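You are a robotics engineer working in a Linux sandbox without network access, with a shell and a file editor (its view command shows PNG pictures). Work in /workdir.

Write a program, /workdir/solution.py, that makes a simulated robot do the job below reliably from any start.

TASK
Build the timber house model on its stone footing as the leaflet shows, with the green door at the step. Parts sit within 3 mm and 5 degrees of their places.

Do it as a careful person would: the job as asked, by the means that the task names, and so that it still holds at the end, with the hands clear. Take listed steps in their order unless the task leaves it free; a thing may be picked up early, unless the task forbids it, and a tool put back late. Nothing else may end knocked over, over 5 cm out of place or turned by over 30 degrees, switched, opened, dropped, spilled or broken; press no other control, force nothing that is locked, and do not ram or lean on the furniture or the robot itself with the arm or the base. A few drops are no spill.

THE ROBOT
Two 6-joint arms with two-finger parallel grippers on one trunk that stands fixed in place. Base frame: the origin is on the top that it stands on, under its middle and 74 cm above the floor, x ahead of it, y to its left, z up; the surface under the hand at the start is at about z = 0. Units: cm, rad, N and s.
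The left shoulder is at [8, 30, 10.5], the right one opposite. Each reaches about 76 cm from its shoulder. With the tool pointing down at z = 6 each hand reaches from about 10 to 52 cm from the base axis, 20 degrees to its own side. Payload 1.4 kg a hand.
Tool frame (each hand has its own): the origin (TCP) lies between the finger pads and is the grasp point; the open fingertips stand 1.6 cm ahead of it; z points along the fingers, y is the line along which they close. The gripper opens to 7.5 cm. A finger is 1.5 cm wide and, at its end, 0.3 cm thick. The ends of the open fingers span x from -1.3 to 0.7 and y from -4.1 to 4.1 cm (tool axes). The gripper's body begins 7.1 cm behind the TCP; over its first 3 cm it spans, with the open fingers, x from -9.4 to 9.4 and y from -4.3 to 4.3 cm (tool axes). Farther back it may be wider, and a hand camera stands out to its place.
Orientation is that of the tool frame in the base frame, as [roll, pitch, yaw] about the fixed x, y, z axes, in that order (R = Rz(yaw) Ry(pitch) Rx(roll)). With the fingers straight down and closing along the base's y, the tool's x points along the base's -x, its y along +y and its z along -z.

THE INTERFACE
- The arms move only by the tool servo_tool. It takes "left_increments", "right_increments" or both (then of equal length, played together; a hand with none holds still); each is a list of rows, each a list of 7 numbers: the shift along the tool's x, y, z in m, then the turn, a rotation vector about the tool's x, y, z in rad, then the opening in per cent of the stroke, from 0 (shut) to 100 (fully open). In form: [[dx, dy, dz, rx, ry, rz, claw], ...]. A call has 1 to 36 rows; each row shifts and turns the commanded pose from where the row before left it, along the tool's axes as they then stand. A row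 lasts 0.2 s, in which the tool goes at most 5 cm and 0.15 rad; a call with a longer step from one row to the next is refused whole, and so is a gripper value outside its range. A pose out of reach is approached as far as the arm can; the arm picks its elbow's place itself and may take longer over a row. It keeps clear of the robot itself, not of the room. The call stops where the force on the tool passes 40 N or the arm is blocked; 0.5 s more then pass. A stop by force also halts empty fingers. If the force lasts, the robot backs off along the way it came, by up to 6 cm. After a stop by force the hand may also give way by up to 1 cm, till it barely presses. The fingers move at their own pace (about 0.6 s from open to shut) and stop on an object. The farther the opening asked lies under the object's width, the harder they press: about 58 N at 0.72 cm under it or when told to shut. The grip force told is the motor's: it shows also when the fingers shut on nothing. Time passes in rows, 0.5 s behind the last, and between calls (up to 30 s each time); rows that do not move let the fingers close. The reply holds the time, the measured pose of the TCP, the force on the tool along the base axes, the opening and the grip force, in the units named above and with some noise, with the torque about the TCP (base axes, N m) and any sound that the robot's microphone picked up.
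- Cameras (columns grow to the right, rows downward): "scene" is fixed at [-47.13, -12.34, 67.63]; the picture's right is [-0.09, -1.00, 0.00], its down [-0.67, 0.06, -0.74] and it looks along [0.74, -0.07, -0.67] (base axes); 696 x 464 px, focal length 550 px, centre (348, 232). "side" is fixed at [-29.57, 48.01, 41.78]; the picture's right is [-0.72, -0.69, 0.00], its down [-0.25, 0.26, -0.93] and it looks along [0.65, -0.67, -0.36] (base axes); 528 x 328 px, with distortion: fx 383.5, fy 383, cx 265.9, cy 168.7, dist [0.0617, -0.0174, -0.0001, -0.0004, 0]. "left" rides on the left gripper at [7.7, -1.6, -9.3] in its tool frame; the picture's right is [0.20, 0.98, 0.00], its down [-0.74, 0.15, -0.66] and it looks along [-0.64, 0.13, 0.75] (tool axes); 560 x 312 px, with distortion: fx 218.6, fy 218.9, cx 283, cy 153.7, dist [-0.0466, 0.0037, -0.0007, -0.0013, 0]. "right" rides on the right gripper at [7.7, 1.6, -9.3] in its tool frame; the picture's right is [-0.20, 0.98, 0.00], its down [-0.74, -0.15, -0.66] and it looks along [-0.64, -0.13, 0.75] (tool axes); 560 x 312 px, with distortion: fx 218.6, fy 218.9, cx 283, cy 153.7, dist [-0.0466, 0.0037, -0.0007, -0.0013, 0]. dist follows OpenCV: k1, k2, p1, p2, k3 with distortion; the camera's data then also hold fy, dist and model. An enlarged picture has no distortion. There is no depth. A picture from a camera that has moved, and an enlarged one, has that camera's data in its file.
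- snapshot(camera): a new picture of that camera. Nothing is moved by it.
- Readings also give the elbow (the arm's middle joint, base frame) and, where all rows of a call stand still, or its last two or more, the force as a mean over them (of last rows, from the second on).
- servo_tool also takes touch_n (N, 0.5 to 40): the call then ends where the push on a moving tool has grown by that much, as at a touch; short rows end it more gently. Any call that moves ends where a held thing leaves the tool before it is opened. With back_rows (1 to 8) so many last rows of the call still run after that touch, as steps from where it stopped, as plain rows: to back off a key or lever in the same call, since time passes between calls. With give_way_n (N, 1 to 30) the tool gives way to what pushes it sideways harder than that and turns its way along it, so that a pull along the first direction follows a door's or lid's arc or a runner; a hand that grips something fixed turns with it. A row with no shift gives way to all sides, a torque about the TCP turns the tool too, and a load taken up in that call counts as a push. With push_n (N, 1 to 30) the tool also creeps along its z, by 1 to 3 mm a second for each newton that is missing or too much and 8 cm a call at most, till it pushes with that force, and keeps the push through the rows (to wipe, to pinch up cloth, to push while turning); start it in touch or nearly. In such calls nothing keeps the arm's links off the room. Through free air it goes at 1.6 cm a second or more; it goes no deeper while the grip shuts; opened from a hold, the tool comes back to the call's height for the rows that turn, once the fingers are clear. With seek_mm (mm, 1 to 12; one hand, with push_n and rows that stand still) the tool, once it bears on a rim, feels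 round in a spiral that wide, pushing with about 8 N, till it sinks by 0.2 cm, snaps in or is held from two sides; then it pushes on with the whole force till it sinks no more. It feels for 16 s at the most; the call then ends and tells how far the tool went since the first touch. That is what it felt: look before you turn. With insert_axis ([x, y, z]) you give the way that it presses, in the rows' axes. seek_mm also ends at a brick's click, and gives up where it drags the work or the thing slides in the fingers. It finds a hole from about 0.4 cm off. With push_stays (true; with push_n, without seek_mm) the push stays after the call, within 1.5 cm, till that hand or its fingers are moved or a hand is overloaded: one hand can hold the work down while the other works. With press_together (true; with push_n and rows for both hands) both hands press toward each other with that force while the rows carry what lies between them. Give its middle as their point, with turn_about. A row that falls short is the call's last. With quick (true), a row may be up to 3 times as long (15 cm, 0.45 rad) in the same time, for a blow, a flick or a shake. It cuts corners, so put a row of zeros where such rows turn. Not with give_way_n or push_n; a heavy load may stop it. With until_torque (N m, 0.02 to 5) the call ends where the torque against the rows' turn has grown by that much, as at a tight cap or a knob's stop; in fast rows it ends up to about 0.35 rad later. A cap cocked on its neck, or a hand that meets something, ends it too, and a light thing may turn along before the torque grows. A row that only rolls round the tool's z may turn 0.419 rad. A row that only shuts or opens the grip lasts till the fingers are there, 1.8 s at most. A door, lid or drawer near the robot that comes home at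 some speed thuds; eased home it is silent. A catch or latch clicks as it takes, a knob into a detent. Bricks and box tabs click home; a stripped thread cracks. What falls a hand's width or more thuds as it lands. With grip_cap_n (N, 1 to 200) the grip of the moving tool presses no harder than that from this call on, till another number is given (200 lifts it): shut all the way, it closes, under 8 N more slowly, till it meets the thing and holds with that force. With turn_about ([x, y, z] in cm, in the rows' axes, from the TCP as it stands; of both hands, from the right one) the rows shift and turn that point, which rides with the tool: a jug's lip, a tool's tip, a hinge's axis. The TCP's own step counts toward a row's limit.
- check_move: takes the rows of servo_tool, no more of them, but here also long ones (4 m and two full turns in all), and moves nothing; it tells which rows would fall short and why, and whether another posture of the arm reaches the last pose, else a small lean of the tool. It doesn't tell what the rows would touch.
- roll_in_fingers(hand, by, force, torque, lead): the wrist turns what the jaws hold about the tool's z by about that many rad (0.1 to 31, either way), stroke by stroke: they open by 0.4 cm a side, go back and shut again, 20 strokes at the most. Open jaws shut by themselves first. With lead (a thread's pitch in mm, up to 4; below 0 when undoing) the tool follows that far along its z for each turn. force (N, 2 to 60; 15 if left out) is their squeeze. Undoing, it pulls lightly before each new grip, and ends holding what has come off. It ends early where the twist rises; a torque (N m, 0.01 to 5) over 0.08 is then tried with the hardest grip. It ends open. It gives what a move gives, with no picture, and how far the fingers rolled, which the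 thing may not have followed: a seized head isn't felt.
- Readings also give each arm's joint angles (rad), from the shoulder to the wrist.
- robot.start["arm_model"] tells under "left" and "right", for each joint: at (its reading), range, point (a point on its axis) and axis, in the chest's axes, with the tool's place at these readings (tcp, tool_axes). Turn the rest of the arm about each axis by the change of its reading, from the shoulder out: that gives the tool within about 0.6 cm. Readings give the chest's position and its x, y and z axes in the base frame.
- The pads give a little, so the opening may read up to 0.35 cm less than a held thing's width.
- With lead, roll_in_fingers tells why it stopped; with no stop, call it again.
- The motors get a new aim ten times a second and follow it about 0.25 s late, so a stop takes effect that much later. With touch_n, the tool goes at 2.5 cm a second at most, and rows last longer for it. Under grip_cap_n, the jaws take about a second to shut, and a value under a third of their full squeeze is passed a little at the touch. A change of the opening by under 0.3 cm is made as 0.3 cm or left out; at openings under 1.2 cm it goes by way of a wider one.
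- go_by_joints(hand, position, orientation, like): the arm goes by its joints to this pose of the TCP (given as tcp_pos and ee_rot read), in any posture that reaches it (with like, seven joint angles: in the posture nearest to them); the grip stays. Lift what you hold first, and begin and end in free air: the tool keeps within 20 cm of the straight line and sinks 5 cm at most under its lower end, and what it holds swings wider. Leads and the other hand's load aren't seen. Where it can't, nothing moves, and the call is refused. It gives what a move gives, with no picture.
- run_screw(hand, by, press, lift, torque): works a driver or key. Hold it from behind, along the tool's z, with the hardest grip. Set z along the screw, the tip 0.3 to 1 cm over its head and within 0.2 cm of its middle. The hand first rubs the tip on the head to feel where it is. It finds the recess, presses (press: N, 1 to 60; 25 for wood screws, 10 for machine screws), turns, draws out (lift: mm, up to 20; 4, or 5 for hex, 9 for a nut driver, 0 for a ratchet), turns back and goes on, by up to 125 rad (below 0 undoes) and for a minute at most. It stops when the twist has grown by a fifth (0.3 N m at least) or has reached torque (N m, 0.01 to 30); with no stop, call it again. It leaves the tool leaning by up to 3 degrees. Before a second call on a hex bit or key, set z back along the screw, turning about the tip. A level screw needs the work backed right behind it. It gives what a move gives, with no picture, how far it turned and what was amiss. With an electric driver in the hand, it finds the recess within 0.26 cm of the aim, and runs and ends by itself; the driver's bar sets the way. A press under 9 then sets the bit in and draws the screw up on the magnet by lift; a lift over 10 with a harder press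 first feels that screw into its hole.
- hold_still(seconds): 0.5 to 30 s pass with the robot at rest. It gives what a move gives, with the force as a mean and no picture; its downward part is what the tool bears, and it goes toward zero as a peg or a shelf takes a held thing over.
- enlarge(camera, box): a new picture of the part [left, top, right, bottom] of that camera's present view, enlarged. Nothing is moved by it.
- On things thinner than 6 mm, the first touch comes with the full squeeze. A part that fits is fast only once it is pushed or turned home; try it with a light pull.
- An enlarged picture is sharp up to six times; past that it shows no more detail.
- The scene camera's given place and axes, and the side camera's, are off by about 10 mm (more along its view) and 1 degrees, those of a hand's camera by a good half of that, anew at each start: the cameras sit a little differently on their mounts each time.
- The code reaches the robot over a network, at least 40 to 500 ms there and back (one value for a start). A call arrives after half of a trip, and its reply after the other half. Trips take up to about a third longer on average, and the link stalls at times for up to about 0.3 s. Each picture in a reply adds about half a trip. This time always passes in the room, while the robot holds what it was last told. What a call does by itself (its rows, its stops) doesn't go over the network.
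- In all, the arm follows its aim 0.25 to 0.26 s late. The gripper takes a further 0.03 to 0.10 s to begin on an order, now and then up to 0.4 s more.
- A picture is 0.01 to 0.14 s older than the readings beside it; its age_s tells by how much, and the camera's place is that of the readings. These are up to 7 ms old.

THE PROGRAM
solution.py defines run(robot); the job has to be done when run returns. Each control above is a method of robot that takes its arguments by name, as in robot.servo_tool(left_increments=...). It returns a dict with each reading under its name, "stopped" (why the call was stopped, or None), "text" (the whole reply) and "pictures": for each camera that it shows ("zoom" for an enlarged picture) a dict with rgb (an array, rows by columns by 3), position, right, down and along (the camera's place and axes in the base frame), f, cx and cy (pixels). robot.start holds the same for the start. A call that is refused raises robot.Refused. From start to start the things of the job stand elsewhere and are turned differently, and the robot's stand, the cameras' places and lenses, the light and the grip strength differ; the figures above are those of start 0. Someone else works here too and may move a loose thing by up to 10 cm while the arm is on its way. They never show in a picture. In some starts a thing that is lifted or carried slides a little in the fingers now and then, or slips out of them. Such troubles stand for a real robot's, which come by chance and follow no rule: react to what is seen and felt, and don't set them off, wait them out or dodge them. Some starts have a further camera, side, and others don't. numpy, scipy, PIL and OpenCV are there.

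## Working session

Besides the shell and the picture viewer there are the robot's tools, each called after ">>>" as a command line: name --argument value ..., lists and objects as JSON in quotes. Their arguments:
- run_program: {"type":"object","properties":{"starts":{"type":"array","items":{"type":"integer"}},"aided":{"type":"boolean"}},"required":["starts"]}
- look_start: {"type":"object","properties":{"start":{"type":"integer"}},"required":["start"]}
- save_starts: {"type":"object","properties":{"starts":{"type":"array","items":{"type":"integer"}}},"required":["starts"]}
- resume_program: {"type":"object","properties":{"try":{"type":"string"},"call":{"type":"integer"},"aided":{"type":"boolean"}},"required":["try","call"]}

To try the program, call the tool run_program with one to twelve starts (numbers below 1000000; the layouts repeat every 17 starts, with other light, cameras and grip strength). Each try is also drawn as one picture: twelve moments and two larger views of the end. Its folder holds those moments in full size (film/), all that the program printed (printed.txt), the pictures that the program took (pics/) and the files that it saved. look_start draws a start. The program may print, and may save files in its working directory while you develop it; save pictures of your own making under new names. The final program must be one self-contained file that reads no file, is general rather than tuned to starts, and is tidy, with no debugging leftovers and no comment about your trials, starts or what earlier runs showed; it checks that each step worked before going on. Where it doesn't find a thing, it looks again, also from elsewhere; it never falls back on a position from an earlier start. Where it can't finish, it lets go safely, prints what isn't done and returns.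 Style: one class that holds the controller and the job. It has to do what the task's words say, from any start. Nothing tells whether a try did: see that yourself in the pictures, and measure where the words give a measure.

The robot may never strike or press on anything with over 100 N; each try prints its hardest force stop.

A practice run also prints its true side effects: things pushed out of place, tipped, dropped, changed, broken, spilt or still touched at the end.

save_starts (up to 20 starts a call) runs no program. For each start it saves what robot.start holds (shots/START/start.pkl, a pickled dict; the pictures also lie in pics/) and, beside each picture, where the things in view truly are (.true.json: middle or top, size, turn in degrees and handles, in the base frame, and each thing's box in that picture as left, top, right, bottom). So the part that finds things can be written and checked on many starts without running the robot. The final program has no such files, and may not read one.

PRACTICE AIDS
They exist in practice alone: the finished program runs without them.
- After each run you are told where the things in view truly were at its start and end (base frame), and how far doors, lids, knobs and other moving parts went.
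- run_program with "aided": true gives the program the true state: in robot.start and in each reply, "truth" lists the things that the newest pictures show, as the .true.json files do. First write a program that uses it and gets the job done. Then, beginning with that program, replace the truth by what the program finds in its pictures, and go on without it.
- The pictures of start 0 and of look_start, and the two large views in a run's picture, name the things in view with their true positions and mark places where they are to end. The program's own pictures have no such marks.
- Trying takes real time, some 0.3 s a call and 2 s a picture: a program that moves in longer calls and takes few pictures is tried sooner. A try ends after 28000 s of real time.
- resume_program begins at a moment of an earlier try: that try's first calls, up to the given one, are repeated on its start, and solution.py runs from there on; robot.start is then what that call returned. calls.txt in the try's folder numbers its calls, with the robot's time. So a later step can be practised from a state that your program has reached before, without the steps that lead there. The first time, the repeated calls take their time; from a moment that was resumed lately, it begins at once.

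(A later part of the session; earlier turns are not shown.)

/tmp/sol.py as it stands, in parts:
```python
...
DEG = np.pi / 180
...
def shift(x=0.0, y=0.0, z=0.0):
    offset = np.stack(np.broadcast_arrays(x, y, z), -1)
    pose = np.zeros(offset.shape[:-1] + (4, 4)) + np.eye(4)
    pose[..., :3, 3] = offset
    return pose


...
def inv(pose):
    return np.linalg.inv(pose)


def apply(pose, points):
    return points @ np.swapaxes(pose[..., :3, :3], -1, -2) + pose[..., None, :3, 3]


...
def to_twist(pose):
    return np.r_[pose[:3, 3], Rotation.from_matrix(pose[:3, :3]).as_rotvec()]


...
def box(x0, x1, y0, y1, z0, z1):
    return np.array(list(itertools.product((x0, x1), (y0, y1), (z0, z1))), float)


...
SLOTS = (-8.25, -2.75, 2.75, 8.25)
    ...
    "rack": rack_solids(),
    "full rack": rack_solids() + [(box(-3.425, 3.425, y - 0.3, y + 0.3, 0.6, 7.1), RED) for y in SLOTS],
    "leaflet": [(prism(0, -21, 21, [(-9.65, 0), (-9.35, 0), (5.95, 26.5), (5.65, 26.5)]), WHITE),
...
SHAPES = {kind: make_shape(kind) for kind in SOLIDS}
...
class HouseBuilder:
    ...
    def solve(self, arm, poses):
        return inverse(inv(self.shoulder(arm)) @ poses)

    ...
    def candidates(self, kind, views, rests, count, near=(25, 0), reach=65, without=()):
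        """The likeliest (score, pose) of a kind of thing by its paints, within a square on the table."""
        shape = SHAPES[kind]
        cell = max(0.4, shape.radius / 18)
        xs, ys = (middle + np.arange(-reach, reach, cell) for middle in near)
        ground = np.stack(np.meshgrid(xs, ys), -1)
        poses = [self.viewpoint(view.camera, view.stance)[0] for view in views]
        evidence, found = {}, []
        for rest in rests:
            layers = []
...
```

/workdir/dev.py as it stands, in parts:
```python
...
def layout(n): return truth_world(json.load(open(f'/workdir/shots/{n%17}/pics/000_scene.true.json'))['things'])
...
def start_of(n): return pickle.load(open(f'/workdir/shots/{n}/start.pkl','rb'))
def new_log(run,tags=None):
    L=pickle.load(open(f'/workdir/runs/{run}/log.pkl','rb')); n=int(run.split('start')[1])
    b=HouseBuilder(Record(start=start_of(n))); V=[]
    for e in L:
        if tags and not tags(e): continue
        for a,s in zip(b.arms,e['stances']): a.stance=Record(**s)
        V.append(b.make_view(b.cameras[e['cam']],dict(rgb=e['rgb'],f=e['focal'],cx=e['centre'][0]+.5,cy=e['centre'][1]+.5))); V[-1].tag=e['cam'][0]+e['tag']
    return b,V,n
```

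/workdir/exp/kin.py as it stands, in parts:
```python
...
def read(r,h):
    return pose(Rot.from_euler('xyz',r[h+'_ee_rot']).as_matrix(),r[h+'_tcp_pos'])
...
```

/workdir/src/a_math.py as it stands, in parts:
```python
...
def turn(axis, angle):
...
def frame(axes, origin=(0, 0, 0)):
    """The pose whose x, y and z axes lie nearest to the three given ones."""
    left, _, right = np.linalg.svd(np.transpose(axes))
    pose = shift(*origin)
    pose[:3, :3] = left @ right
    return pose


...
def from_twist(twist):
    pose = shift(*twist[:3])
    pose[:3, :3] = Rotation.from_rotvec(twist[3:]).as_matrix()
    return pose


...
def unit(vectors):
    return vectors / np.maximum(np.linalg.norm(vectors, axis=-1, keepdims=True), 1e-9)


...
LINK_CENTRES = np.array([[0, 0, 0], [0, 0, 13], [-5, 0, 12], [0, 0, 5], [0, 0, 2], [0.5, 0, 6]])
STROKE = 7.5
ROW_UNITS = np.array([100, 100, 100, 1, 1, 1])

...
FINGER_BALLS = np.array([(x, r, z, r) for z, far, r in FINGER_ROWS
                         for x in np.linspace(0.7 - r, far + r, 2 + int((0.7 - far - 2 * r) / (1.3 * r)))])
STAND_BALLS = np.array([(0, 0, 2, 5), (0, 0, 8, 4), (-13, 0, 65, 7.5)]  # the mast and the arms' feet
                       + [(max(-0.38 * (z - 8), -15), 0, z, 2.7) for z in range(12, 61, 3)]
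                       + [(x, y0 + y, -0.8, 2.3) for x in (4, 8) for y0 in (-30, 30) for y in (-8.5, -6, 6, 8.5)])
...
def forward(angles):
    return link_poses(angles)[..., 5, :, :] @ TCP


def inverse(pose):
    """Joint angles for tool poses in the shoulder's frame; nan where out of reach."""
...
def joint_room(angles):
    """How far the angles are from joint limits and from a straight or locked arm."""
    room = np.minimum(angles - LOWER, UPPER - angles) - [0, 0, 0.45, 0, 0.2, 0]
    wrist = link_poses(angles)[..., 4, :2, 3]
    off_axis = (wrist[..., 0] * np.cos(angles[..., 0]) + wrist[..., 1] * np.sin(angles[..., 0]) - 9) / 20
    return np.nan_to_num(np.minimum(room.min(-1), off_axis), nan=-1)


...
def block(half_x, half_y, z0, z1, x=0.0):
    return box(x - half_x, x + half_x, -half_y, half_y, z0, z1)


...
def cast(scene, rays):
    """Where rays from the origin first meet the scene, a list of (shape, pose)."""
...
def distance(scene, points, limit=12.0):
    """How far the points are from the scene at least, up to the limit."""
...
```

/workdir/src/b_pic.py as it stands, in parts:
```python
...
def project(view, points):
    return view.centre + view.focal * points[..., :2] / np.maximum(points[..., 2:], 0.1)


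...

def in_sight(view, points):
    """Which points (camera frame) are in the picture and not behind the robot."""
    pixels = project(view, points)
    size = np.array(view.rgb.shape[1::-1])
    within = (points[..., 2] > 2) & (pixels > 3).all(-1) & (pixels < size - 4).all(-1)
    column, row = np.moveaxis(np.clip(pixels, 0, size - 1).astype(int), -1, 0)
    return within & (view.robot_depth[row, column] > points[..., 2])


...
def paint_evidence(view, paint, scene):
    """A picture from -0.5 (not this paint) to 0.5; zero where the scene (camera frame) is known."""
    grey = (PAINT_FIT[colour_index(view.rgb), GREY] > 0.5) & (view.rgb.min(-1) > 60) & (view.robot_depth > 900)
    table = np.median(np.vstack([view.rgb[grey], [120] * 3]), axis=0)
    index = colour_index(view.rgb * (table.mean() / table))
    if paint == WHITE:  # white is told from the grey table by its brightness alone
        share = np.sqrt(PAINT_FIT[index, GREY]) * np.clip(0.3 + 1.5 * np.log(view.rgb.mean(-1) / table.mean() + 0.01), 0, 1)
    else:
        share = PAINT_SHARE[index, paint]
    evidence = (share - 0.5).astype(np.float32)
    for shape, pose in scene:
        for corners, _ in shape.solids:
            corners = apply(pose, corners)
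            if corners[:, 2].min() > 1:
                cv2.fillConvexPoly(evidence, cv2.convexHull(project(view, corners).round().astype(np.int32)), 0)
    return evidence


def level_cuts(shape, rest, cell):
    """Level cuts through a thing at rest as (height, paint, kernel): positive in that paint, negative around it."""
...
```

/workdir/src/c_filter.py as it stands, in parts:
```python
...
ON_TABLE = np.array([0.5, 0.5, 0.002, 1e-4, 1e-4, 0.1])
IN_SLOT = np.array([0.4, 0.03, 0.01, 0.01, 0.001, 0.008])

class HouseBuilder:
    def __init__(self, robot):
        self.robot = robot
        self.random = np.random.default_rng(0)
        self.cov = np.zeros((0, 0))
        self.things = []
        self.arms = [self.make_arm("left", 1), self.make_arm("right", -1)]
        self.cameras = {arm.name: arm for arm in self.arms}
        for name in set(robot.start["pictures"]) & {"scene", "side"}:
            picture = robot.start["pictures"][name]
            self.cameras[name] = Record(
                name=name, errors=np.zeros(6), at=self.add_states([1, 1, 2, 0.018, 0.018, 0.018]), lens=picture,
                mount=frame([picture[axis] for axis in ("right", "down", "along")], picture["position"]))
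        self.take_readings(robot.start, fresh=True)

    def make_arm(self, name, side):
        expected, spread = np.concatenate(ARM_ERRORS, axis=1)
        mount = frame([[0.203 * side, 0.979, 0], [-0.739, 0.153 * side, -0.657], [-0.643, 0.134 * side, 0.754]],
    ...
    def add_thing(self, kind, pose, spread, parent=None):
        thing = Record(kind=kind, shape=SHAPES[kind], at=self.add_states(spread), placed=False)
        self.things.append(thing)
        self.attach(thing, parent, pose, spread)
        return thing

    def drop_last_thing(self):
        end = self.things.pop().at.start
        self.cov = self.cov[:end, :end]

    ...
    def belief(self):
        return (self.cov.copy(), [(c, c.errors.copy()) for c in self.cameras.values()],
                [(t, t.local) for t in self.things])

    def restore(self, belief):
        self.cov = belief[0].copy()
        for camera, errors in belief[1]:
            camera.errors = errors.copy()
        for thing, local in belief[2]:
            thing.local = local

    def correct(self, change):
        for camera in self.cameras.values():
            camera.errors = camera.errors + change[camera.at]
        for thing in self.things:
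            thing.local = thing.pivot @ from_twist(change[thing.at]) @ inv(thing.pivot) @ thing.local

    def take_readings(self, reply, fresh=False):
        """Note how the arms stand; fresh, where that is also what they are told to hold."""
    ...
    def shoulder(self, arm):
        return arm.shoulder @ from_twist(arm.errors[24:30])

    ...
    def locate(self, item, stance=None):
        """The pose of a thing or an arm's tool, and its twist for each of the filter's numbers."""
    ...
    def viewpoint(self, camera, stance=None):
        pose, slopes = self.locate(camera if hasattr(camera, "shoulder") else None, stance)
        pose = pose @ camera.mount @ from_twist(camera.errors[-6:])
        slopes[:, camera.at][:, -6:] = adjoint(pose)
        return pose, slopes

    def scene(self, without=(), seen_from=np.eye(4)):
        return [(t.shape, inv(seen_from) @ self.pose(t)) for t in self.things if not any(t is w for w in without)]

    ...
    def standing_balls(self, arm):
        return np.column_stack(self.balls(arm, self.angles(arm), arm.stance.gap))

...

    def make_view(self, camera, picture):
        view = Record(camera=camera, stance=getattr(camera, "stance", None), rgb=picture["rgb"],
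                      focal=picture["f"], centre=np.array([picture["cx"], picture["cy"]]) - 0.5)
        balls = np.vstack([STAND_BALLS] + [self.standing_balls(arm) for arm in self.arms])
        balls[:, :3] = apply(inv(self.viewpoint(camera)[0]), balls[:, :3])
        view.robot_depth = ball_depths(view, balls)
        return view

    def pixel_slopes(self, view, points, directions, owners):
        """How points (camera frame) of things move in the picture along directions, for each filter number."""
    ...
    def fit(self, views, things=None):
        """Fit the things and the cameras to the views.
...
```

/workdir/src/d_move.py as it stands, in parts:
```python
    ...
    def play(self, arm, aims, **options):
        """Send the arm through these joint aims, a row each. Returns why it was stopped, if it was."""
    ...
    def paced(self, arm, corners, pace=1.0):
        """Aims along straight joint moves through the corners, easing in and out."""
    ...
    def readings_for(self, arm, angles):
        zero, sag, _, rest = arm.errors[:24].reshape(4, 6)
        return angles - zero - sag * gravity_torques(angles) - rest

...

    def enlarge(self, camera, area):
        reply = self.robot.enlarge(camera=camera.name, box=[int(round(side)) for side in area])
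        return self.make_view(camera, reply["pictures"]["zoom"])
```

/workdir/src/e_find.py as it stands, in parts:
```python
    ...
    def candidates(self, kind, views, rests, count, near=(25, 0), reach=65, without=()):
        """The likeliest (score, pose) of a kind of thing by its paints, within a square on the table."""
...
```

```bash
cd /workdir && cat >> src/e_find.py <<'EOF'

    def anchor(self, thing, view, seen):
        """Take in that a view shows the thing roughly at this pose (camera frame)."""
        corners = box(*np.column_stack([thing.shape.low, thing.shape.high]).ravel())[1::2] * [0.7, 0.7, 1]
        expected = apply(inv(self.viewpoint(view.camera, view.stance)[0]) @ self.pose(thing), corners)
        miss = (project(view, apply(seen, corners)) - project(view, expected)).ravel()
        slopes = self.pixel_slopes(view, expected.repeat(2, 0), np.tile(np.eye(2), (4, 1)),
                                   np.full(8, [t is thing for t in self.things].index(True)))
        spread = slopes @ self.cov @ slopes.T + np.diag((0.9 * view.focal / expected[:, 2].repeat(2)) ** 2)
        if miss @ np.linalg.solve(spread, miss) > 35:
            return False
        gain = self.cov @ slopes.T @ inv(spread)
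        self.correct(gain @ miss)
        self.cov -= gain @ spread @ gain.T
        return True

    def checked_fit(self, views, things=None, least=0.55):
        """A fit that is undone unless enough of the expected edges are then seen."""
        before = self.belief()
        self.fit(views, things)
        things = things or self.things
        shown = sum(t.shown for t in things)
        if shown > 2 and sum(t.shown * t.match for t in things) > least * shown:
            return True
        self.restore(before)
        return False

    def try_out(self, guesses, views, spread=ON_TABLE, parent=None):
        """Add the one of the guesses, (kind, pose), that the views bear out best, if any."""
        before, best = self.belief(), (1.5, None, None)
        for kind, pose in guesses:
            thing = self.add_thing(kind, pose, spread, parent)
            self.fit(views, [thing])
            support = thing.shown * (thing.match - 0.5)
            print('   ', kind, pose[:2,3].round(1), '%.1f %.2f'%(thing.shown, thing.match))  # DEBUG
            if support > best[0]:
                best = (support, thing, self.belief())
            self.things.pop()
            self.restore(before)
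        if best[1]:
            self.things.append(best[1])
            self.restore(best[2])
        return best[1]

    def find_footing(self, views):
        """Find the footing in each view alone; this also brings the cameras into line with each other."""
        sightings = [(score, view, inv(self.viewpoint(view.camera, view.stance)[0]) @ pose, pose) for view in views
                     for score, pose in self.candidates("footing", [view], [np.eye(4)], 1) if score > 0.23]
        sightings.sort(key=lambda sighting: -sighting[0])
        if len(sightings) < 2:
            return
        footing = self.add_thing("footing", sightings[0][3], ON_TABLE * [8, 8, 1, 1, 1, 2])
        agreeing = [view for _, view, seen, _ in sightings if self.anchor(footing, view, seen)]
        fits = [self.checked_fit([view]) for view in agreeing]
        print(len(sightings), [v.tag for v in agreeing], fits)  # DEBUG
        if sum(fits) < 2:
            self.drop_last_thing()

    def find_walls(self, views):
        for _, pose in self.candidates("full rack", views, [np.eye(4)], 2):
            if self.try_out([("full rack", pose)], views):
                break
        else:
            return
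        rack = self.things[-1]
        rack.kind, rack.shape = "rack", SHAPES["rack"]
        left = [kind for kind in STOCK if kind.endswith("wall") for _ in range(STOCK[kind])]
        for slot in SLOTS:
            wall = self.try_out([(kind, shift(0, slot, 0.6)) for kind in sorted(set(left))], views, IN_SLOT, rack)
            if wall:
                left.remove(wall.kind)

    def of_kind(self, kind):
        return [thing for thing in self.things if thing.kind == kind]

    def find_all(self, views):
        if not self.things:
            self.find_footing(views)
        if not self.things:
            return
        for kind, number in STOCK.items():
            if kind.endswith("wall"):
                if not self.of_kind("rack"):
                    self.find_walls(views)
                continue
            while len(self.of_kind(kind)) < number:
                found = self.candidates(kind, views, [np.eye(4)], 3)
                print(kind, [(round(s,2), p[:2,3].round(1).tolist()) for s,p in found])  # DEBUG
                if not any(self.try_out([(kind, pose)], views) for score, pose in found):
                    break
EOF
python - <<'EOF'
s=open('/workdir/src/c_filter.py').read()
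s=s.replace('''

class HouseBuilder:''','''STOCK = {"footing": 1, "leaflet": 1, "end wall": 2, "window wall": 1, "door wall": 1, "gable": 2, "roof": 1,
         "ridge beam": 1, "plate": 2, "post": 4, "chimney": 1}


class HouseBuilder:''')
open('/workdir/src/c_filter.py','w').write(s)
EOF
cat >> dev.py <<'EOF'
SYM={'post':90,'chimney':90,'footing':360,'leaflet':360}
def report(b,n):
    W=layout(n); F=[T for k,T in W if k=='footing'][0]; G=F@inv(b.pose(b.things[0])); out=[]
    for t in b.things:
        c=[T for k,T in W if k==t.kind]
        P=G@b.pose(t)
        if not c: out.append('%s@%s'%(t.kind,P[:2,3].round(0))); continue
        T=min(c,key=lambda T:np.linalg.norm(T[:3,3]-P[:3,3])); s=SYM.get(t.kind,180)
        d=inv(T)@P; yaw=(np.arctan2(d[1,0],d[0,0])/DEG+s/2)%s-s/2
        e=np.linalg.norm(d[:2,3]); out.append('%s %.1f/%.0f%s'%(t.kind[:6],e,yaw,' BAD' if e>.8 or abs(yaw)>12 else ''))
    miss=[k for k in STOCK if len(b.of_kind(k))<STOCK[k]]
    print(n,'|'.join(out),'MISSING' if miss else '',miss,'gauge',to_twist(G)[[0,1,5]])
EOF
cat > /tmp/t3.py <<'EOF'
from dev import *
for run in sys.argv[1:]:
    b,V,n=new_log(run,lambda e:e['tag'].endswith('.0'))
    for c in set(b.cameras)-{'left','right'}:
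        V.append(b.make_view(b.cameras[c],b.robot.start['pictures'][c])); V[-1].tag=c
    t=time.time(); b.find_all(V); report(b,n); print(time.time()-t)
EOF
./py /tmp/t3.py 013_start18 013_start17
```

```text
4 ['llow.0', 'l5in.0', 'l35out.0', 'side'] [True, True, True, True]
leaflet [(np.float64(0.11), [10.3, -32.4])]
    leaflet [ 10.3 -32.4] 173.1 0.23
    full rack [37.9 40.7] 138.2 0.63
    door wall [ 0.  -8.2] 50.5 0.51
    end wall [ 0.  -8.2] 29.7 0.54
    window wall [ 0.  -8.2] 48.9 0.53
    door wall [ 0.  -2.8] 47.5 0.39
    end wall [ 0.  -2.8] 26.3 0.48
    door wall [0.  2.8] 60.4 0.41
    end wall [0.  2.8] 32.1 0.60
    door wall [0.  8.2] 84.0 0.24
    end wall [0.  8.2] 36.9 0.62
gable [(np.float64(0.29), [38.4, 0.6]), (np.float64(0.2), [37.6, -5.8]), (np.float64(0.18), [32.8, 10.2])]
    gable [38.4  0.6] 89.3 0.64
gable [(np.float64(0.27), [38.4, 0.6]), (np.float64(0.2), [38.0, -6.2]), (np.float64(0.17), [32.8, 11.0])]
    gable [38.4  0.6] 51.8 0.66
roof [(np.float64(0.21), [5.4, 32.2]), (np.float64(0.21), [7.3, -25.5]), (np.float64(0.2), [46.2, -20.9])]
    roof [ 5.4 32.2] 44.3 0.18
    roof [  7.3 -25.5] 82.4 0.09
    roof [ 46.2 -20.9] 108.9 0.50
ridge beam [(np.float64(0.33), [14.5, 2.8]), (np.float64(0.28), [8.5, -54.9]), (np.float64(0.27), [-8.9, -29.7])]
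    ridge beam [14.5  2.8] 113.0 0.57
plate [(np.float64(0.33), [14.2, 2.8]), (np.float64(0.32), [23.6, -12.5]), (np.float64(0.26), [-8.9, -29.6])]
    plate [14.2  2.8] 69.8 0.52
plate [(np.float64(0.31), [23.6, -12.5]), (np.float64(0.29), [14.2, 2.8]), (np.float64(0.26), [-8.9, -29.6])]
    plate [ 23.6 -12.5] 104.4 0.62
post [(np.float64(0.24), [20.0, 22.6]), (np.float64(0.21), [16.0, 37.4]), (np.float64(0.2), [-11.2, -37.4])]
    post [20.  22.6] 102.7 0.53
post [(np.float64(0.38), [20.0, 22.6]), (np.float64(0.21), [16.0, 37.4]), (np.float64(0.21), [-11.2, -37.0])]
    post [20.  22.6] 74.7 0.49
    post [16.  37.4] 63.1 0.45
    post [-11.2 -37. ] 17.7 0.50
chimney [(np.float64(0.31), [20.0, 22.6]), (np.float64(0.22), [40.8, 0.6]), (np.float64(0.22), [12.8, -3.0])]
    chimney [20.  22.6] 24.7 0.21
    chimney [40.8  0.6] 8.6 0.06
    chimney [12.8 -3. ] 46.3 0.32
18 footin 0.0/0|rack 0.7/-1|window 11.4/-1 BAD|end wa 5.3/-1 BAD|end wa 0.3/-1|gable 0.4/-0|gable 0.4/-1|ridge  18.3/-15 BAD|plate 0.1/0|plate 1.8/-1 BAD|post 0.2/-3 MISSING ['leaflet', 'door wall', 'roof', 'post', 'chimney'] gauge [-0.27 -0.08 -0.01]
21.52211833000183
6 ['r35out.0', 'r5in.0', 'r50in.0', 'r95out.0', 'llow.0', 'side'] [True, True, True, True, True, True]
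leaflet [(np.float64(0.11), [48.8, 1.6])]
    leaflet [48.8  1.6] 219.2 0.59
    full rack [8.1 8.4] 336.4 0.70
    door wall [ 0.  -8.2] 115.8 0.61
    end wall [ 0.  -8.2] 53.6 0.50
    window wall [ 0.  -8.2] 105.8 0.59
    end wall [ 0.  -2.8] 74.3 0.75
    window wall [ 0.  -2.8] 117.6 0.28
    end wall [0.  2.8] 72.4 0.47
    window wall [0.  2.8] 119.4 0.82
    end wall [0.  8.2] 70.8 0.83
gable [(np.float64(0.38), [43.2, -21.4]), (np.float64(0.33), [48.4, -27.4]), (np.float64(0.2), [14.4, 1.8])]
    gable [ 43.2 -21.4] 52.7 0.90
gable [(np.float64(0.34), [48.0, -27.4]), (np.float64(0.29), [42.8, -21.8]), (np.float64(0.19), [14.4, 2.2])]
    gable [ 48.  -27.4] 35.8 0.87
roof [(np.float64(0.28), [67.6, -29.4]), (np.float64(0.2), [29.3, -16.4]), (np.float64(0.19), [22.2, -9.9])]
    roof [ 67.6 -29.4] 71.7 0.88
ridge beam [(np.float64(0.47), [40.1, -35.2]), (np.float64(0.42), [20.9, -38.4]), (np.float64(0.4), [29.2, -38.4])]
    ridge beam [ 40.1 -35.2] 66.8 0.83
plate [(np.float64(0.53), [21.0, -38.5]), (np.float64(0.53), [28.7, -38.1]), (np.float64(0.32), [39.8, -34.7])]
    plate [ 21.  -38.5] 58.2 0.78
plate [(np.float64(0.54), [28.7, -38.1]), (np.float64(0.34), [21.0, -38.5]), (np.float64(0.32), [39.8, -34.7])]
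    plate [ 28.7 -38.1] 56.1 0.89
post [(np.float64(0.42), [6.8, -8.6]), (np.float64(0.41), [10.4, -15.4]), (np.float64(0.4), [-9.2, -7.4])]
    post [ 6.8 -8.6] 125.2 0.80
post [(np.float64(0.42), [10.4, -15.4]), (np.float64(0.39), [-9.2, -7.4]), (np.float64(0.38), [6.8, -8.6])]
    post [ 10.4 -15.4] 114.7 0.64
post [(np.float64(0.41), [10.4, -15.4]), (np.float64(0.39), [6.8, -8.6]), (np.float64(0.39), [-9.2, -7.4])]
    post [ 10.4 -15.4] 74.5 0.69
post [(np.float64(0.41), [10.4, -15.4]), (np.float64(0.39), [-9.2, -7.4]), (np.float64(0.39), [6.8, -8.6])]
    post [ 10.4 -15.4] 70.3 0.71
chimney [(np.float64(0.31), [7.2, -8.6]), (np.float64(0.3), [10.4, -15.4]), (np.float64(0.18), [45.2, -19.8])]
    chimney [ 7.2 -8.6] 29.8 0.40
    chimney [ 10.4 -15.4] 20.6 0.34
    chimney [ 45.2 -19.8] 11.8 0.21
17 footin 0.0/0|leaflet@[49.  1.]|rack 0.1/1|door w 0.2/1|end wa 0.1/1|window 0.1/1|end wa 0.0/1|gable 0.3/-0|gable 0.4/1|roof 0.9/-1 BAD|ridge  0.2/0|plate 0.3/1|plate 0.1/0|post 0.1/-0|post 0.1/31 BAD|post 0.0/24 BAD|post 0.0/27 BAD MISSING ['chimney'] gauge [0.33 0.06 0.  ]
28.62719488143921
```

```bash
cd /workdir
python - <<'EOF'
s=open('/workdir/src/d_move.py').read()
i=s.index("    def enlarge(")
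s=s[:i]+'''    def other(self, arm):
        return self.arms[arm is self.arms[0]]

    def clearance(self, arm, angles, gap, scene, load=None, alone=False):
        """For each row of angles, the least room around the arm and its load (points in the tool's frame)."""
        centres, radii = self.balls(arm, angles, gap)
        radii = radii + 0.5 * (np.arange(len(radii)) >= 2 * len(FINGER_BALLS))
        own, own_radii = centres[:, -8:], radii[-8:]
        centres, radii = centres[:, :-2], radii[:-2]
        if load is not None:
            centres = np.concatenate([apply(self.shoulder(arm) @ forward(angles), load), centres], 1)
            radii = np.r_[np.zeros(len(load)), radii]
        fixed = STAND_BALLS if alone else np.vstack([STAND_BALLS, self.standing_balls(self.other(arm))[3::2] + [0, 0, 0, 1]])
        room = np.minimum(distance(scene, centres, 9), centres[..., 2])
        room = np.minimum(room, (cdist(centres.reshape(-1, 3), fixed[:, :3]) - fixed[:, 3]).min(1).reshape(room.shape))
        hand = centres[:, :-15]
        room[:, :-15] = np.minimum.reduce([
            room[:, :-15], hand[..., 2] - self.headroom,
            (np.linalg.norm(hand[:, :, None] - own[:, None], axis=-1) - own_radii).min(-1),
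            -(hand[..., :2] @ self.bounds[:, :2].T + self.bounds[:, 2]).max(-1)])
        return (room - radii).min(1)

    def mark_bounds(self):
        """Nothing is known of the room, so the hands keep near the robot and the things of the job."""
        points = [(x, y) for x in (0, 42) for y in (-30, 30)]
        points += [p for shape, pose in self.scene() for p in apply(pose, shape.corners)[:, :2]]
        self.bounds = ConvexHull(points).equations - [0, 0, 16]

    def room_to_move(self, arm, angles):
        """The clearance of the arm as it now is, with what it holds."""
        load = arm.held and apply(arm.held.local, arm.held.shape.skin)
        return self.clearance(arm, angles, arm.stance.gap, self.scene([arm.held]), load)

    def postures(self, arm, count):
        """Random joint angles that hold the hand over the table."""
        angles = self.random.uniform([-0.8, -0.7, 0.6, 0.3, -1.1, -1.95], [2.2, 0.9, 2.2, 1.5, 1.1, 1.95], (count, 6))
        angles[:, 0] *= -arm.side
        return angles[(joint_room(angles) > 0.04) & (angles[:, 1:4].sum(1) > 1.7) & (angles[:, 1:4].sum(1) < 3.5)]

    def route(self, arm, goal):
        """Corners of a free way to the goal's angles, or None. Near its ends it may be as tight as they are."""
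        ends = np.array([self.angles(arm), goal])
        tight = np.minimum(self.room_to_move(arm, ends) - 0.25, MARGIN)

        def free(a, b):
            way = np.linspace(a, b, 3 + int(np.abs(b - a) @ LEVERS / 2.5))
            margin = np.minimum((tight + 0.1 * np.abs(way[:, None] - ends) @ LEVERS).min(1), MARGIN)
            return joint_room(way).min() > min(0, *joint_room(ends)) - 0.01 and (self.room_to_move(arm, way) >= margin).all()

        if free(*ends):
            return [goal]
        raised = [ends - [0, lean, lift, -lean - lift, 0, 0] * np.array([1, 1, 1, tip, 1, 1])
                  for lean in (0, 0.15, 0.4) for lift in (-0.1, 0.1, 0.3, 0.6) for tip in (0, 1)]
        nodes = np.vstack(raised + [self.postures(arm, 350), [PARKED]])
        nodes = nodes[joint_room(nodes) > 0.02]
        nodes = np.vstack([ends, nodes[self.room_to_move(arm, nodes) > MARGIN]])
        costs, tried = cdist(nodes * LEVERS, nodes * LEVERS) ** 1.15 + 6, set()
        for _ in range(250):
            before = dijkstra(costs, indices=1, return_predecessors=True)[1]
            if before[0] < 0:
                break
            path = [0]
            while path[-1] != 1:
                path.append(before[path[-1]])
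            for a, b in zip(path, path[1:]):
                if (a, b) not in tried and not free(nodes[a], nodes[b]):
                    costs[a, b] = costs[b, a] = np.inf
                    break
                tried.add((a, b))
            else:
                return list(nodes[path[1:]])
        return None

    def travel(self, arm, goal, pace=1.0):
        corners = self.route(arm, goal)
        if corners is None:
            raise RuntimeError(f"the {arm.name} arm has no free way")
        stopped = self.play(arm, self.paced(arm, self.readings_for(arm, np.array(corners)), pace))
        if stopped:
            raise RuntimeError(f"the {arm.name} arm was stopped: {stopped}")

    def unfold(self, arm):
        """Draw the hand straight back from where it starts, then raise it."""
        arm.claw = 0.0
        step = to_twist(inv(arm.command) @ forward(PARKED + [0, 0.2, 0.35, 0, 0, 0]))
        line = inverse(np.array([arm.command @ from_twist(step * share) for share in np.linspace(0.2, 1, 5)]))
        self.play(arm, self.paced(arm, [*line, PARKED]))
'''
open('/workdir/src/d_move.py','w').write(s)

s=open('/workdir/src/a_math.py').read()
s=s.replace("STROKE = 7.5\n","""LEVERS = np.array([40, 40, 35, 22, 18, 10])                     # how far the hand moves for a joint's turn
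PARKED = np.array([0, -0.35, 1.35, 1.45, 0, 0])
MARGIN = 2.0                                                    # kept around the arm on its way
STROKE = 7.5
""")
open('/workdir/src/a_math.py','w').write(s)

s=open('/workdir/src/c_filter.py').read()
s=s.replace("""        self.take_readings(robot.start, fresh=True)
""","""        self.take_readings(robot.start, fresh=True)
        self.headroom = 25.0  # the hands stay this high until all things are found
        self.mark_bounds()
""")
s=s.replace("""    def scene(self, without""","""    def vagueness(self, slopes, point):
        \"\"\"The spread along each axis of a point that moves with these slopes.\"\"\"
        moves = slopes[:3] + np.cross(slopes[3:].T, point).T
        return np.sqrt(((moves @ self.cov) * moves).sum(1))

    def scene(self, without""")
open('/workdir/src/c_filter.py','w').write(s)
EOF
cat > src/e_find.py <<'EOF'

    # ------------------------------------------------------------ looking

    def enlarge(self, camera, area):
        reply = self.robot.enlarge(camera=camera.name, box=[int(round(side)) for side in area])
        return self.make_view(camera, reply["pictures"]["zoom"])

    def overview(self, camera):
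        return self.enlarge(camera, (0, 0, *camera.lens["rgb"].shape[1::-1]))

    def blank_view(self, camera):
        """A view without a new picture: it tells what the camera would now have in sight."""
        return self.make_view(camera, camera.lens)

    def vantage(self, arm, points, worth):
        """Free joint angles from which the arm's camera sees the most of the points.

        worth(eyes) tells what a sight of each point from each of these places of the camera is worth.
        """
        angles = self.postures(arm, 9000)
        eyes = self.shoulder(arm) @ forward(angles) @ arm.mount @ from_twist(arm.errors[-6:])
        view = self.make_view(arm, arm.lens, self.standing_balls(arm)[:-15])
        seen = in_sight(view, apply(inv(eyes), points), 25) * worth(eyes[:, :3, 3])
        effort = np.abs(angles - arm.stance.read) @ LEVERS / 600
        best = np.argsort(-seen.sum(1) * (1 - effort))[:400]
        best = best[self.room_to_move(arm, angles[best]) > MARGIN + 1][:40]
        balls = np.vstack([STAND_BALLS, self.standing_balls(self.other(arm))])
        scene = self.scene()
        for k in best:
            eye = shift(*-eyes[k, :3, 3])
            rays, centres = apply(eye, points), apply(eye, balls[:, :3])
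            along = np.clip(rays @ centres.T / (rays ** 2).sum(1, keepdims=True), 0, 0.97)
            seen[k] *= (np.linalg.norm(along[..., None] * rays[:, None] - centres, axis=2) > balls[:, 3]).all(1)
            seen[k] *= cast([(shape, eye @ pose) for shape, pose in scene], rays).depth > 0.97
        for k in sorted(best, key=lambda k: -seen[k].sum() * (1 - effort[k]))[:4]:
            if seen[k].any() and self.route(arm, angles[k]):
                return angles[k]
        return None

    def scan(self, arm, views, points):
        """Add a view from where the points are seen that the views so far show least."""
        eyes = [self.viewpoint(view.camera, view.stance)[0] for view in views]
        seen = np.array([in_sight(view, apply(inv(eye), points)) * (1 if view.camera is arm else 0.4)
                         for view, eye in zip(views, eyes)])
        ways = unit(np.array(eyes)[:, None, :3, 3] - points)

        def worth(places):
            offsets = places[:, None] - points
            alike = np.einsum("npk,vpk->nvp", unit(offsets), ways).clip(0) ** 4
            return np.minimum(40 / np.linalg.norm(offsets, axis=2), 1) ** 2 / (1 + 2 * (alike * seen).sum(1)) ** 2

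        angles = self.vantage(arm, points, worth)
        if angles is not None:
            self.travel(arm, angles)
        views.append(self.overview(arm))
        return views[-1]

    # ------------------------------------------------------------ finding the parts

    def candidates(self, kind, views, rests, count, near=(25, 0), reach=65, without=()):
        """The likeliest (score, pose) of a kind of thing by its paints, within a square on the table."""
        shape = SHAPES[kind]
        cell = max(0.4, shape.radius / 18)
        xs, ys = (middle + np.arange(-reach, reach, cell) for middle in near)
        ground = np.stack(np.meshgrid(xs, ys), -1)
        eyes = [self.viewpoint(view.camera, view.stance)[0] for view in views]
        evidence, found = {}, []
        for rest in rests:
            layers = []
            for height, paint, kernel in level_cuts(shape, rest, cell):
                if paint not in evidence:
                    evidence[paint] = [paint_evidence(view, paint, self.scene(without, eye))
                                       for view, eye in zip(views, eyes)]
                cells = np.insert(ground, 2, height, axis=2).astype(np.float32)
                total, weight = 0.05, 0.7
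                for view, eye, picture in zip(views, eyes, evidence[paint]):
                    points = cv2.transform(cells, inv(eye)[:3])
                    seen = cv2.remap(picture, project(view, points).astype(np.float32), None, cv2.INTER_LINEAR)
                    seen *= in_sight(view, points)[..., None]
                    total, weight = total + seen[..., 0], weight + seen[..., 1]
                layers.append((total / weight, kernel))
            best, best_yaw = np.full(ground.shape[:2], -1.0), np.zeros(ground.shape[:2])
            for yaw in np.linspace(0, 2 * np.pi, 4 * int(3 + min(shape.radius, 9)), endpoint=False):
                spin = cv2.getRotationMatrix2D((len(kernel) // 2,) * 2, -yaw / DEG, 1)
                score = sum(cv2.filter2D(layer, -1, cv2.warpAffine(kernel, spin, kernel.shape))
                            for layer, kernel in layers)
                best_yaw[score > best] = yaw
                best = np.maximum(best, score)
            rows, columns = np.nonzero((best == maximum_filter(best, 9)) & (best > 0.06))
            found += [(best[r, c], shift(xs[c], ys[r]) @ turn(2, best_yaw[r, c]) @ rest) for r, c in zip(rows, columns)]
        return sorted(found, key=lambda candidate: -candidate[0])[:count]

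    def anchor(self, thing, view, seen):
        """Take in that a view shows the thing roughly at this pose (camera frame)."""
        corners = box(*np.column_stack([thing.shape.low, thing.shape.high]).ravel())[1::2] * [0.7, 0.7, 1]
        expected = apply(inv(self.viewpoint(view.camera, view.stance)[0]) @ self.pose(thing), corners)
        miss = (project(view, apply(seen, corners)) - project(view, expected)).ravel()
        slopes = self.pixel_slopes(view, expected.repeat(2, 0), np.tile(np.eye(2), (4, 1)),
                                   np.full(8, [t is thing for t in self.things].index(True)))
        spread = slopes @ self.cov @ slopes.T + np.diag((0.9 * view.focal / expected[:, 2].repeat(2)) ** 2)
        if miss @ np.linalg.solve(spread, miss) > 35:
            return False
        gain = self.cov @ slopes.T @ inv(spread)
        self.correct(gain @ miss)
        self.cov -= gain @ spread @ gain.T
        return True

    def checked_fit(self, views, things=None, least=0.6):
        """A fit that is undone unless enough of the expected edges are then seen."""
        before = self.belief()
        self.fit(views, things)
        things = things or self.things
        shown = sum(t.shown for t in things)
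        if shown > 2 and sum(t.shown * t.match for t in things) > least * shown:
            return True
        self.restore(before)
        return False

    def try_out(self, guesses, views, spread=ON_TABLE, parent=None):
        """Add the one of the guesses, (kind, pose), that the views bear out best, if any."""
        before, best = self.belief(), (1.5, None, None)
        for kind, pose in guesses:
            thing = self.add_thing(kind, pose, spread, parent)
            self.fit(views, [thing])
            support = thing.shown * (thing.match - 0.5)
            print('   ', kind, pose[:2,3].round(1), '%.1f %.2f'%(thing.shown, thing.match))  # DEBUG
            if support > best[0]:
                best = (support, thing, self.belief())
            self.things.pop()
            self.restore(before)
        if best[1]:
            self.things.append(best[1])
            self.restore(best[2])
        return best[1]

    def footing_sightings(self, views):
        """(score, view, pose in the camera's frame) for each view that shows the footing, the best first."""
        return sorted(((score, view, inv(self.viewpoint(view.camera, view.stance)[0]) @ pose) for view in views
                       for score, pose in self.candidates("footing", [view], [np.eye(4)], 1) if score > 0.22),
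                      key=lambda sighting: -sighting[0])

    def register(self, views):
        """Bring the cameras into line with each other by the footing."""
        sightings = self.footing_sightings(views)
        if sightings and not self.things:
            _, view, seen = sightings[0]
            self.add_thing("footing", self.viewpoint(view.camera, view.stance)[0] @ seen, ON_TABLE * [8, 8, 1, 1, 1, 2])
        agreeing = [view for _, view, seen in sightings if self.anchor(self.things[0], view, seen)]
        fits = [self.checked_fit([view], self.things[:1]) for view in agreeing]
        print([round(s[0],2) for s in sightings], [v.camera.name for v in agreeing], fits)  # DEBUG
        return sum(fits)

    def trusted(self, views):
        """The views whose camera's place is well known."""
        footing = self.locate(self.things[0])[1]
        places = [self.viewpoint(view.camera, view.stance) for view in views]
        return [view for view, (eye, slopes) in zip(views, places)
                if self.vagueness(slopes - footing, (eye @ [0, -10, 35, 1])[:3]).max() < 0.6]

    def of_kind(self, kind):
        return [thing for thing in self.things if thing.kind == kind]

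    def missing(self):
        return [kind for kind, number in STOCK.items() for _ in range(number - len(self.of_kind(kind)))]

    def find_walls(self, views):
        if not self.of_kind("rack"):
            if not any(self.try_out([("full rack", pose)], views)
                       for _, pose in self.candidates("full rack", views, [np.eye(4)], 2)):
                return
            self.things[-1].kind, self.things[-1].shape = "rack", SHAPES["rack"]
        rack = self.of_kind("rack")[0]
        for slot in SLOTS:
            if not any(t.parent is rack and abs(t.local[1, 3] - slot) < 1 for t in self.things):
                kinds = sorted({kind for kind in self.missing() if kind.endswith("wall")})
                self.try_out([(kind, shift(0, slot, 0.6)) for kind in kinds], views, IN_SLOT, rack)

    def find_missing(self, views):
        for kind in STOCK:
            if kind in self.missing() and kind.endswith("wall"):
                self.find_walls(views)
                continue
            while kind in self.missing():
                found = self.candidates(kind, views, [np.eye(4)], 3)
                print(kind, [(round(float(s),2), p[:2,3].round(1).tolist()) for s,p in found])  # DEBUG
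                if not any(self.try_out([(kind, pose)], views) for score, pose in found):
                    break

    def survey(self):
        """Look over the table from above until every part is found."""
        for arm in self.arms:
            self.unfold(arm)
        views = [self.overview(camera) for camera in self.cameras.values()]
        ground = np.array([(x, y, 2.0) for x in range(-12, 70, 7) for y in range(-56, 57, 7)])
        middle = ground[np.linalg.norm(ground - [33, 0, 2], axis=1) < 25]
        for _ in range(4):
            for arm in self.arms:
                self.scan(arm, views, middle)
            if len(self.footing_sightings(views)) > 1 and self.register(views):
                break
        else:
            raise RuntimeError("the footing is not found")
        corners = apply(self.pose(self.things[0]), block(11, 9, 2.6, 2.6)[::2])
        for arm in self.arms:
            for _ in range(3):
                self.register([self.scan(arm, views, corners)])
        ground = ground[np.linalg.norm(ground - corners.mean(0), axis=1) < 48]
        for _ in range(4):
            for arm in self.arms:
                for _ in range(3):
                    self.scan(arm, views, ground)
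                self.travel(arm, PARKED)
            self.views=views  # DEBUG
            return  # DEBUG
EOF
python - <<'EOF'
s=open('/workdir/src/b_pic.py').read()
s=s.replace('''def in_sight(view, points):''','''def in_sight(view, points, border=3):''').replace("(pixels > 3).all(-1) & (pixels < size - 4).all(-1)","(pixels > border).all(-1) & (pixels < size - 1 - border).all(-1)")
s=s.replace('''"""A picture from -0.5 (not this paint) to 0.5; zero where the scene (camera frame) is known."""''','''"""For each pixel, how likely it shows this paint and whether it counts: it doesn't on the known scene."""''')
s=s.replace("evidence = (share - 0.5).astype(np.float32)","evidence = np.dstack([share, np.ones_like(share)]).astype(np.float32)")
s=s.replace("astype(np.int32)), 0)\n    return evidence","astype(np.int32)), (0, 0))\n    return evidence")
open('/workdir/src/b_pic.py','w').write(s)
s=open('/workdir/src/c_filter.py').read()
s=s.replace("def make_view(self, camera, picture):","def make_view(self, camera, picture, balls=None):")
s=s.replace("        balls = np.vstack([STAND_BALLS] + [self.standing_balls(arm) for arm in self.arms])\n","        if balls is None:\n            balls = np.vstack([STAND_BALLS] + [self.standing_balls(arm) for arm in self.arms])\n")
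open('/workdir/src/c_filter.py','w').write(s)
EOF
cat > exp/e10.py <<'EOF'

def run(robot):
    import pickle,time
    b=HouseBuilder(robot); log=[]; enl=b.enlarge
    def enlarge(camera,area):
        v=enl(camera,area); log.append(dict(cam=camera.name,tag='%d.0'%len(log),rgb=v.rgb,focal=v.focal,centre=v.centre,stances=[vars(a.stance) for a in b.arms])); return v
    b.enlarge=enlarge; t=time.process_time()
    try: b.survey()
    finally:
        print('cpu',time.process_time()-t); pickle.dump(log,open('log.pkl','wb')); pickle.dump({'pictures':robot.start['pictures'],**{k:v for k,v in robot.start.items()}},open('start.pkl','wb'))
EOF
sed -i "s#b=HouseBuilder(Record(start=start_of(n))); V=\[\]#b=HouseBuilder(Record(start=pickle.load(open(f'/workdir/runs/{run}/start.pkl','rb')) if os.path.exists(f'/workdir/runs/{run}/start.pkl') else start_of(n))); V=[]#" dev.py
cat > /tmp/t4.py <<'EOF'
from dev import *
class Fake:
    """kinematic stand-in without pictures"""
    def __init__(s,n): s.start=start_of(n); s.r=dict(s.start); s.T={a:shift(*s.r[a+'_tcp_pos'])@frame(Rotation.from_euler('xyz',s.r[a+'_ee_rot']).as_matrix().T) for a in('left','right')}; s.rows=0
    def servo_tool(s,**k):
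        for a in s.T:
            for r in k.get(a+'_increments',[]):
                assert np.linalg.norm(r[:3])<=.05 and np.linalg.norm(r[3:6])<=.15,r
                s.T[a]=s.T[a]@from_twist(np.array(r[:6])*ROW_UNITS); s.r[a+'_finger_gap']=r[6]*.075; s.rows+=1
            s.r[a+'_tcp_pos']=s.T[a][:3,3]; s.r[a+'_ee_rot']=Rotation.from_matrix(s.T[a][:3,:3]).as_euler('xyz')
        return dict(s.r,stopped=None)
    def enlarge(s,camera,box): return {'pictures':{'zoom':s.start['pictures'][camera]}}
b=HouseBuilder(Fake(18))
for a in b.arms: b.unfold(a); print(b.room_to_move(a,PARKED[None]))
views=[b.overview(c) for c in b.cameras.values()]
ground = np.array([(x, y, 2.0) for x in range(-12, 70, 7) for y in range(-56, 57, 7)])
for k in range(4):
  for a in b.arms:
    t=time.time(); b.scan(a,views,ground); print(a.name,a.aim,b.viewpoint(a)[0][:3,3],b.pose(a)[:3,3],b.robot.rows,time.time()-t)
EOF
./py /tmp/t4.py
```

```text
[3.5]
[3.5]
left [-0.3  -0.19  1.55  1.44  0.64 -1.53] [23.24  9.79 42.29] [26.17  9.55 30.47] 41 0.6771774291992188
right [ 0.49 -0.26  1.46  1.44 -0.02 -1.78] [ 32.53 -29.41  37.87] [ 32.58 -20.29  29.8 ] 63 0.6021373271942139
left [ 0.14 -0.49  1.71  1.22 -0.01 -1.52] [27.81 20.93 37.35] [31.73 29.41 29.54] 75 0.663677453994751
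right [ 0.49 -0.26  1.46  1.44 -0.02 -1.78] [ 32.53 -29.41  37.87] [ 32.58 -20.29  29.8 ] 75 0.6407723426818848
left [-1.15 -0.17  1.37  1.47  0.57 -1.57] [ 2.13  3.78 45.62] [ 5.1   0.63 34.23] 93 0.6988508701324463
right [ 0.49 -0.26  1.46  1.44 -0.02 -1.78] [ 32.53 -29.41  37.87] [ 32.58 -20.29  29.8 ] 93 0.7448015213012695
left [-1.15 -0.17  1.37  1.47  0.57 -1.57] [ 2.13  3.78 45.62] [ 5.1   0.63 34.23] 93 0.7931473255157471
right [ 0.49 -0.26  1.46  1.44 -0.02 -1.78] [ 32.53 -29.41  37.87] [ 32.58 -20.29  29.8 ] 93 0.8238084316253662
```

```bash
cd /workdir && python - <<'EOF'
s=open('/workdir/src/d_move.py').read()
i=s.index("        angles = self.random.uniform(");j=s.index("    def route(")
s=s[:i]+'''        angles = self.random.uniform([-0.8, -0.7, 0.6, 0.4, -1.1, -1.95], [2.2, 0.9, 2.2, 1.5, 1.1, 1.95], (30000, 6))
        angles[:, 0] *= -arm.side
        angles = angles[np.abs(angles[:, 1:4].sum(1) - 2.6) < 0.9]
        tools = (self.shoulder(arm) @ forward(angles))[:, :3, 3]
        over = (tools[:, 2] > self.headroom + 4) & (tools[:, :2] @ self.bounds[:, :2].T + self.bounds[:, 2] < -4).all(1)
        angles = angles[over][:count]
        return angles[joint_room(angles) > 0.04]

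'''+s[j:]
s=s.replace("PARKED + [0, 0.2, 0.35, 0, 0, 0]","PARKED + [0, 0.2, 0.4, 0, 0, 0]")
open('/workdir/src/d_move.py','w').write(s)
EOF
sed -i 's/PARKED = np.array(\[0, -0.35, 1.35,/PARKED = np.array([0, -0.35, 1.3,/' src/a_math.py; sed -i 's/self.headroom = 25.0/self.headroom = 26.5/' src/c_filter.py; sed -i 's/self.postures(arm, 9000)/self.postures(arm, 4000)/' src/e_find.py; ./py /tmp/t4.py
```

```text
[3.5]
[3.5]
left [-1.19 -0.1   1.32  1.49  0.38 -1.41] [ 1.64  2.85 41.96] [ 6.94 -0.03 31.38] 39 0.4704568386077881
right [ 0.35 -0.48  1.85  0.81 -0.47 -1.75] [ 35.43 -27.33  34.31] [ 35.33 -15.42  31.8 ] 61 0.44766998291015625
left [-0.49  0.31  0.89  1.16  0.15  1.94] [49.96 18.68 40.34] [49.8   8.48 33.68] 90 0.6507000923156738
right [ 0.14 -0.04  1.32  1.18  0.2  -1.91] [ 39.67 -38.46  41.86] [ 44.71 -31.89  32.94] 101 0.4317600727081299
left [ 0.21 -0.51  1.61  1.41  0.09 -1.58] [25.34 21.08 40.22] [28.5  28.69 31.24] 139 0.5108392238616943
right [ 1.32 -0.5   1.68  1.35 -0.41  1.55] [ -3.64 -11.27  41.76] [ 1.07 -6.69 31.5 ] 168 0.8000953197479248
left [-0.71 -0.1   1.66  0.48  0.77  1.82] [40.92  4.75 35.08] [33.7  -5.03 34.24] 208 0.9890179634094238
right [ 1.31 -0.33  1.38  1.46 -0.14  1.79] [-0.36 -5.45 45.12] [ 6.14 -3.46 35.01] 214 0.549217939376831
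```

```bash
cd /workdir && python - <<'EOF'
s=open('/workdir/src/e_find.py').read()
i=s.index("    def scan(");j=s.index("    # ------------------------------------------------------------ finding")
s=s[:i]+'''    def scan(self, arm, views, points, count):
        """Add views from above that show the points where the views so far show them least."""
        def worth(eyes):
            offsets = eyes[:, None] - points
            alike = np.einsum("npk,vpk->nvp", unit(offsets), ways).clip(0) ** 4
            return np.minimum(40 / np.linalg.norm(offsets, axis=2), 1) ** 2 / (1 + 2 * (alike * seen).sum(1)) ** 2

        for _ in range(count):
            places = np.array([self.viewpoint(view.camera, view.stance)[0] for view in views])
            ways = unit(places[:, None, :3, 3] - points)
            seen = np.array([in_sight(view, apply(inv(place), points)) * (1 if view.camera is arm else 0.4)
                             for view, place in zip(views, places)])
            angles = self.vantage(arm, points, worth)
            if angles is not None:
                self.travel(arm, angles)
            views.append(self.overview(arm))
        self.travel(arm, PARKED)
        return views[-count:]

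'''+s[j:]
i=s.index("    def blank_view(");j=s.index("    def vantage(")
s=s[:i]+s[j:]
i=s.index("        for _ in range(4):\n            for arm in self.arms:\n                self.scan(arm, views, middle)")
s=s[:i]+'''        for _ in range(4):
            for arm in self.arms:
                self.scan(arm, views, middle, 2)
            if len(self.footing_sightings(views)) > 1 and self.register(views):
                break
        else:
            raise RuntimeError("the footing is not found")
        corners = apply(self.pose(self.things[0]), block(11, 9, 2.6, 2.6)[::2])
        for arm in self.arms:
            self.register(self.scan(arm, views, corners, 2))
        ground = ground[np.linalg.norm(ground - corners.mean(0), axis=1) < 48]
        for _ in range(4):
            for arm in self.arms:
                self.scan(arm, views, ground, 4)
            self.views=views  # DEBUG
            return  # DEBUG
'''
open('/workdir/src/e_find.py','w').write(s)
EOF
cat src/*.py exp/e10.py > solution.py
```

```text
(no output)
```

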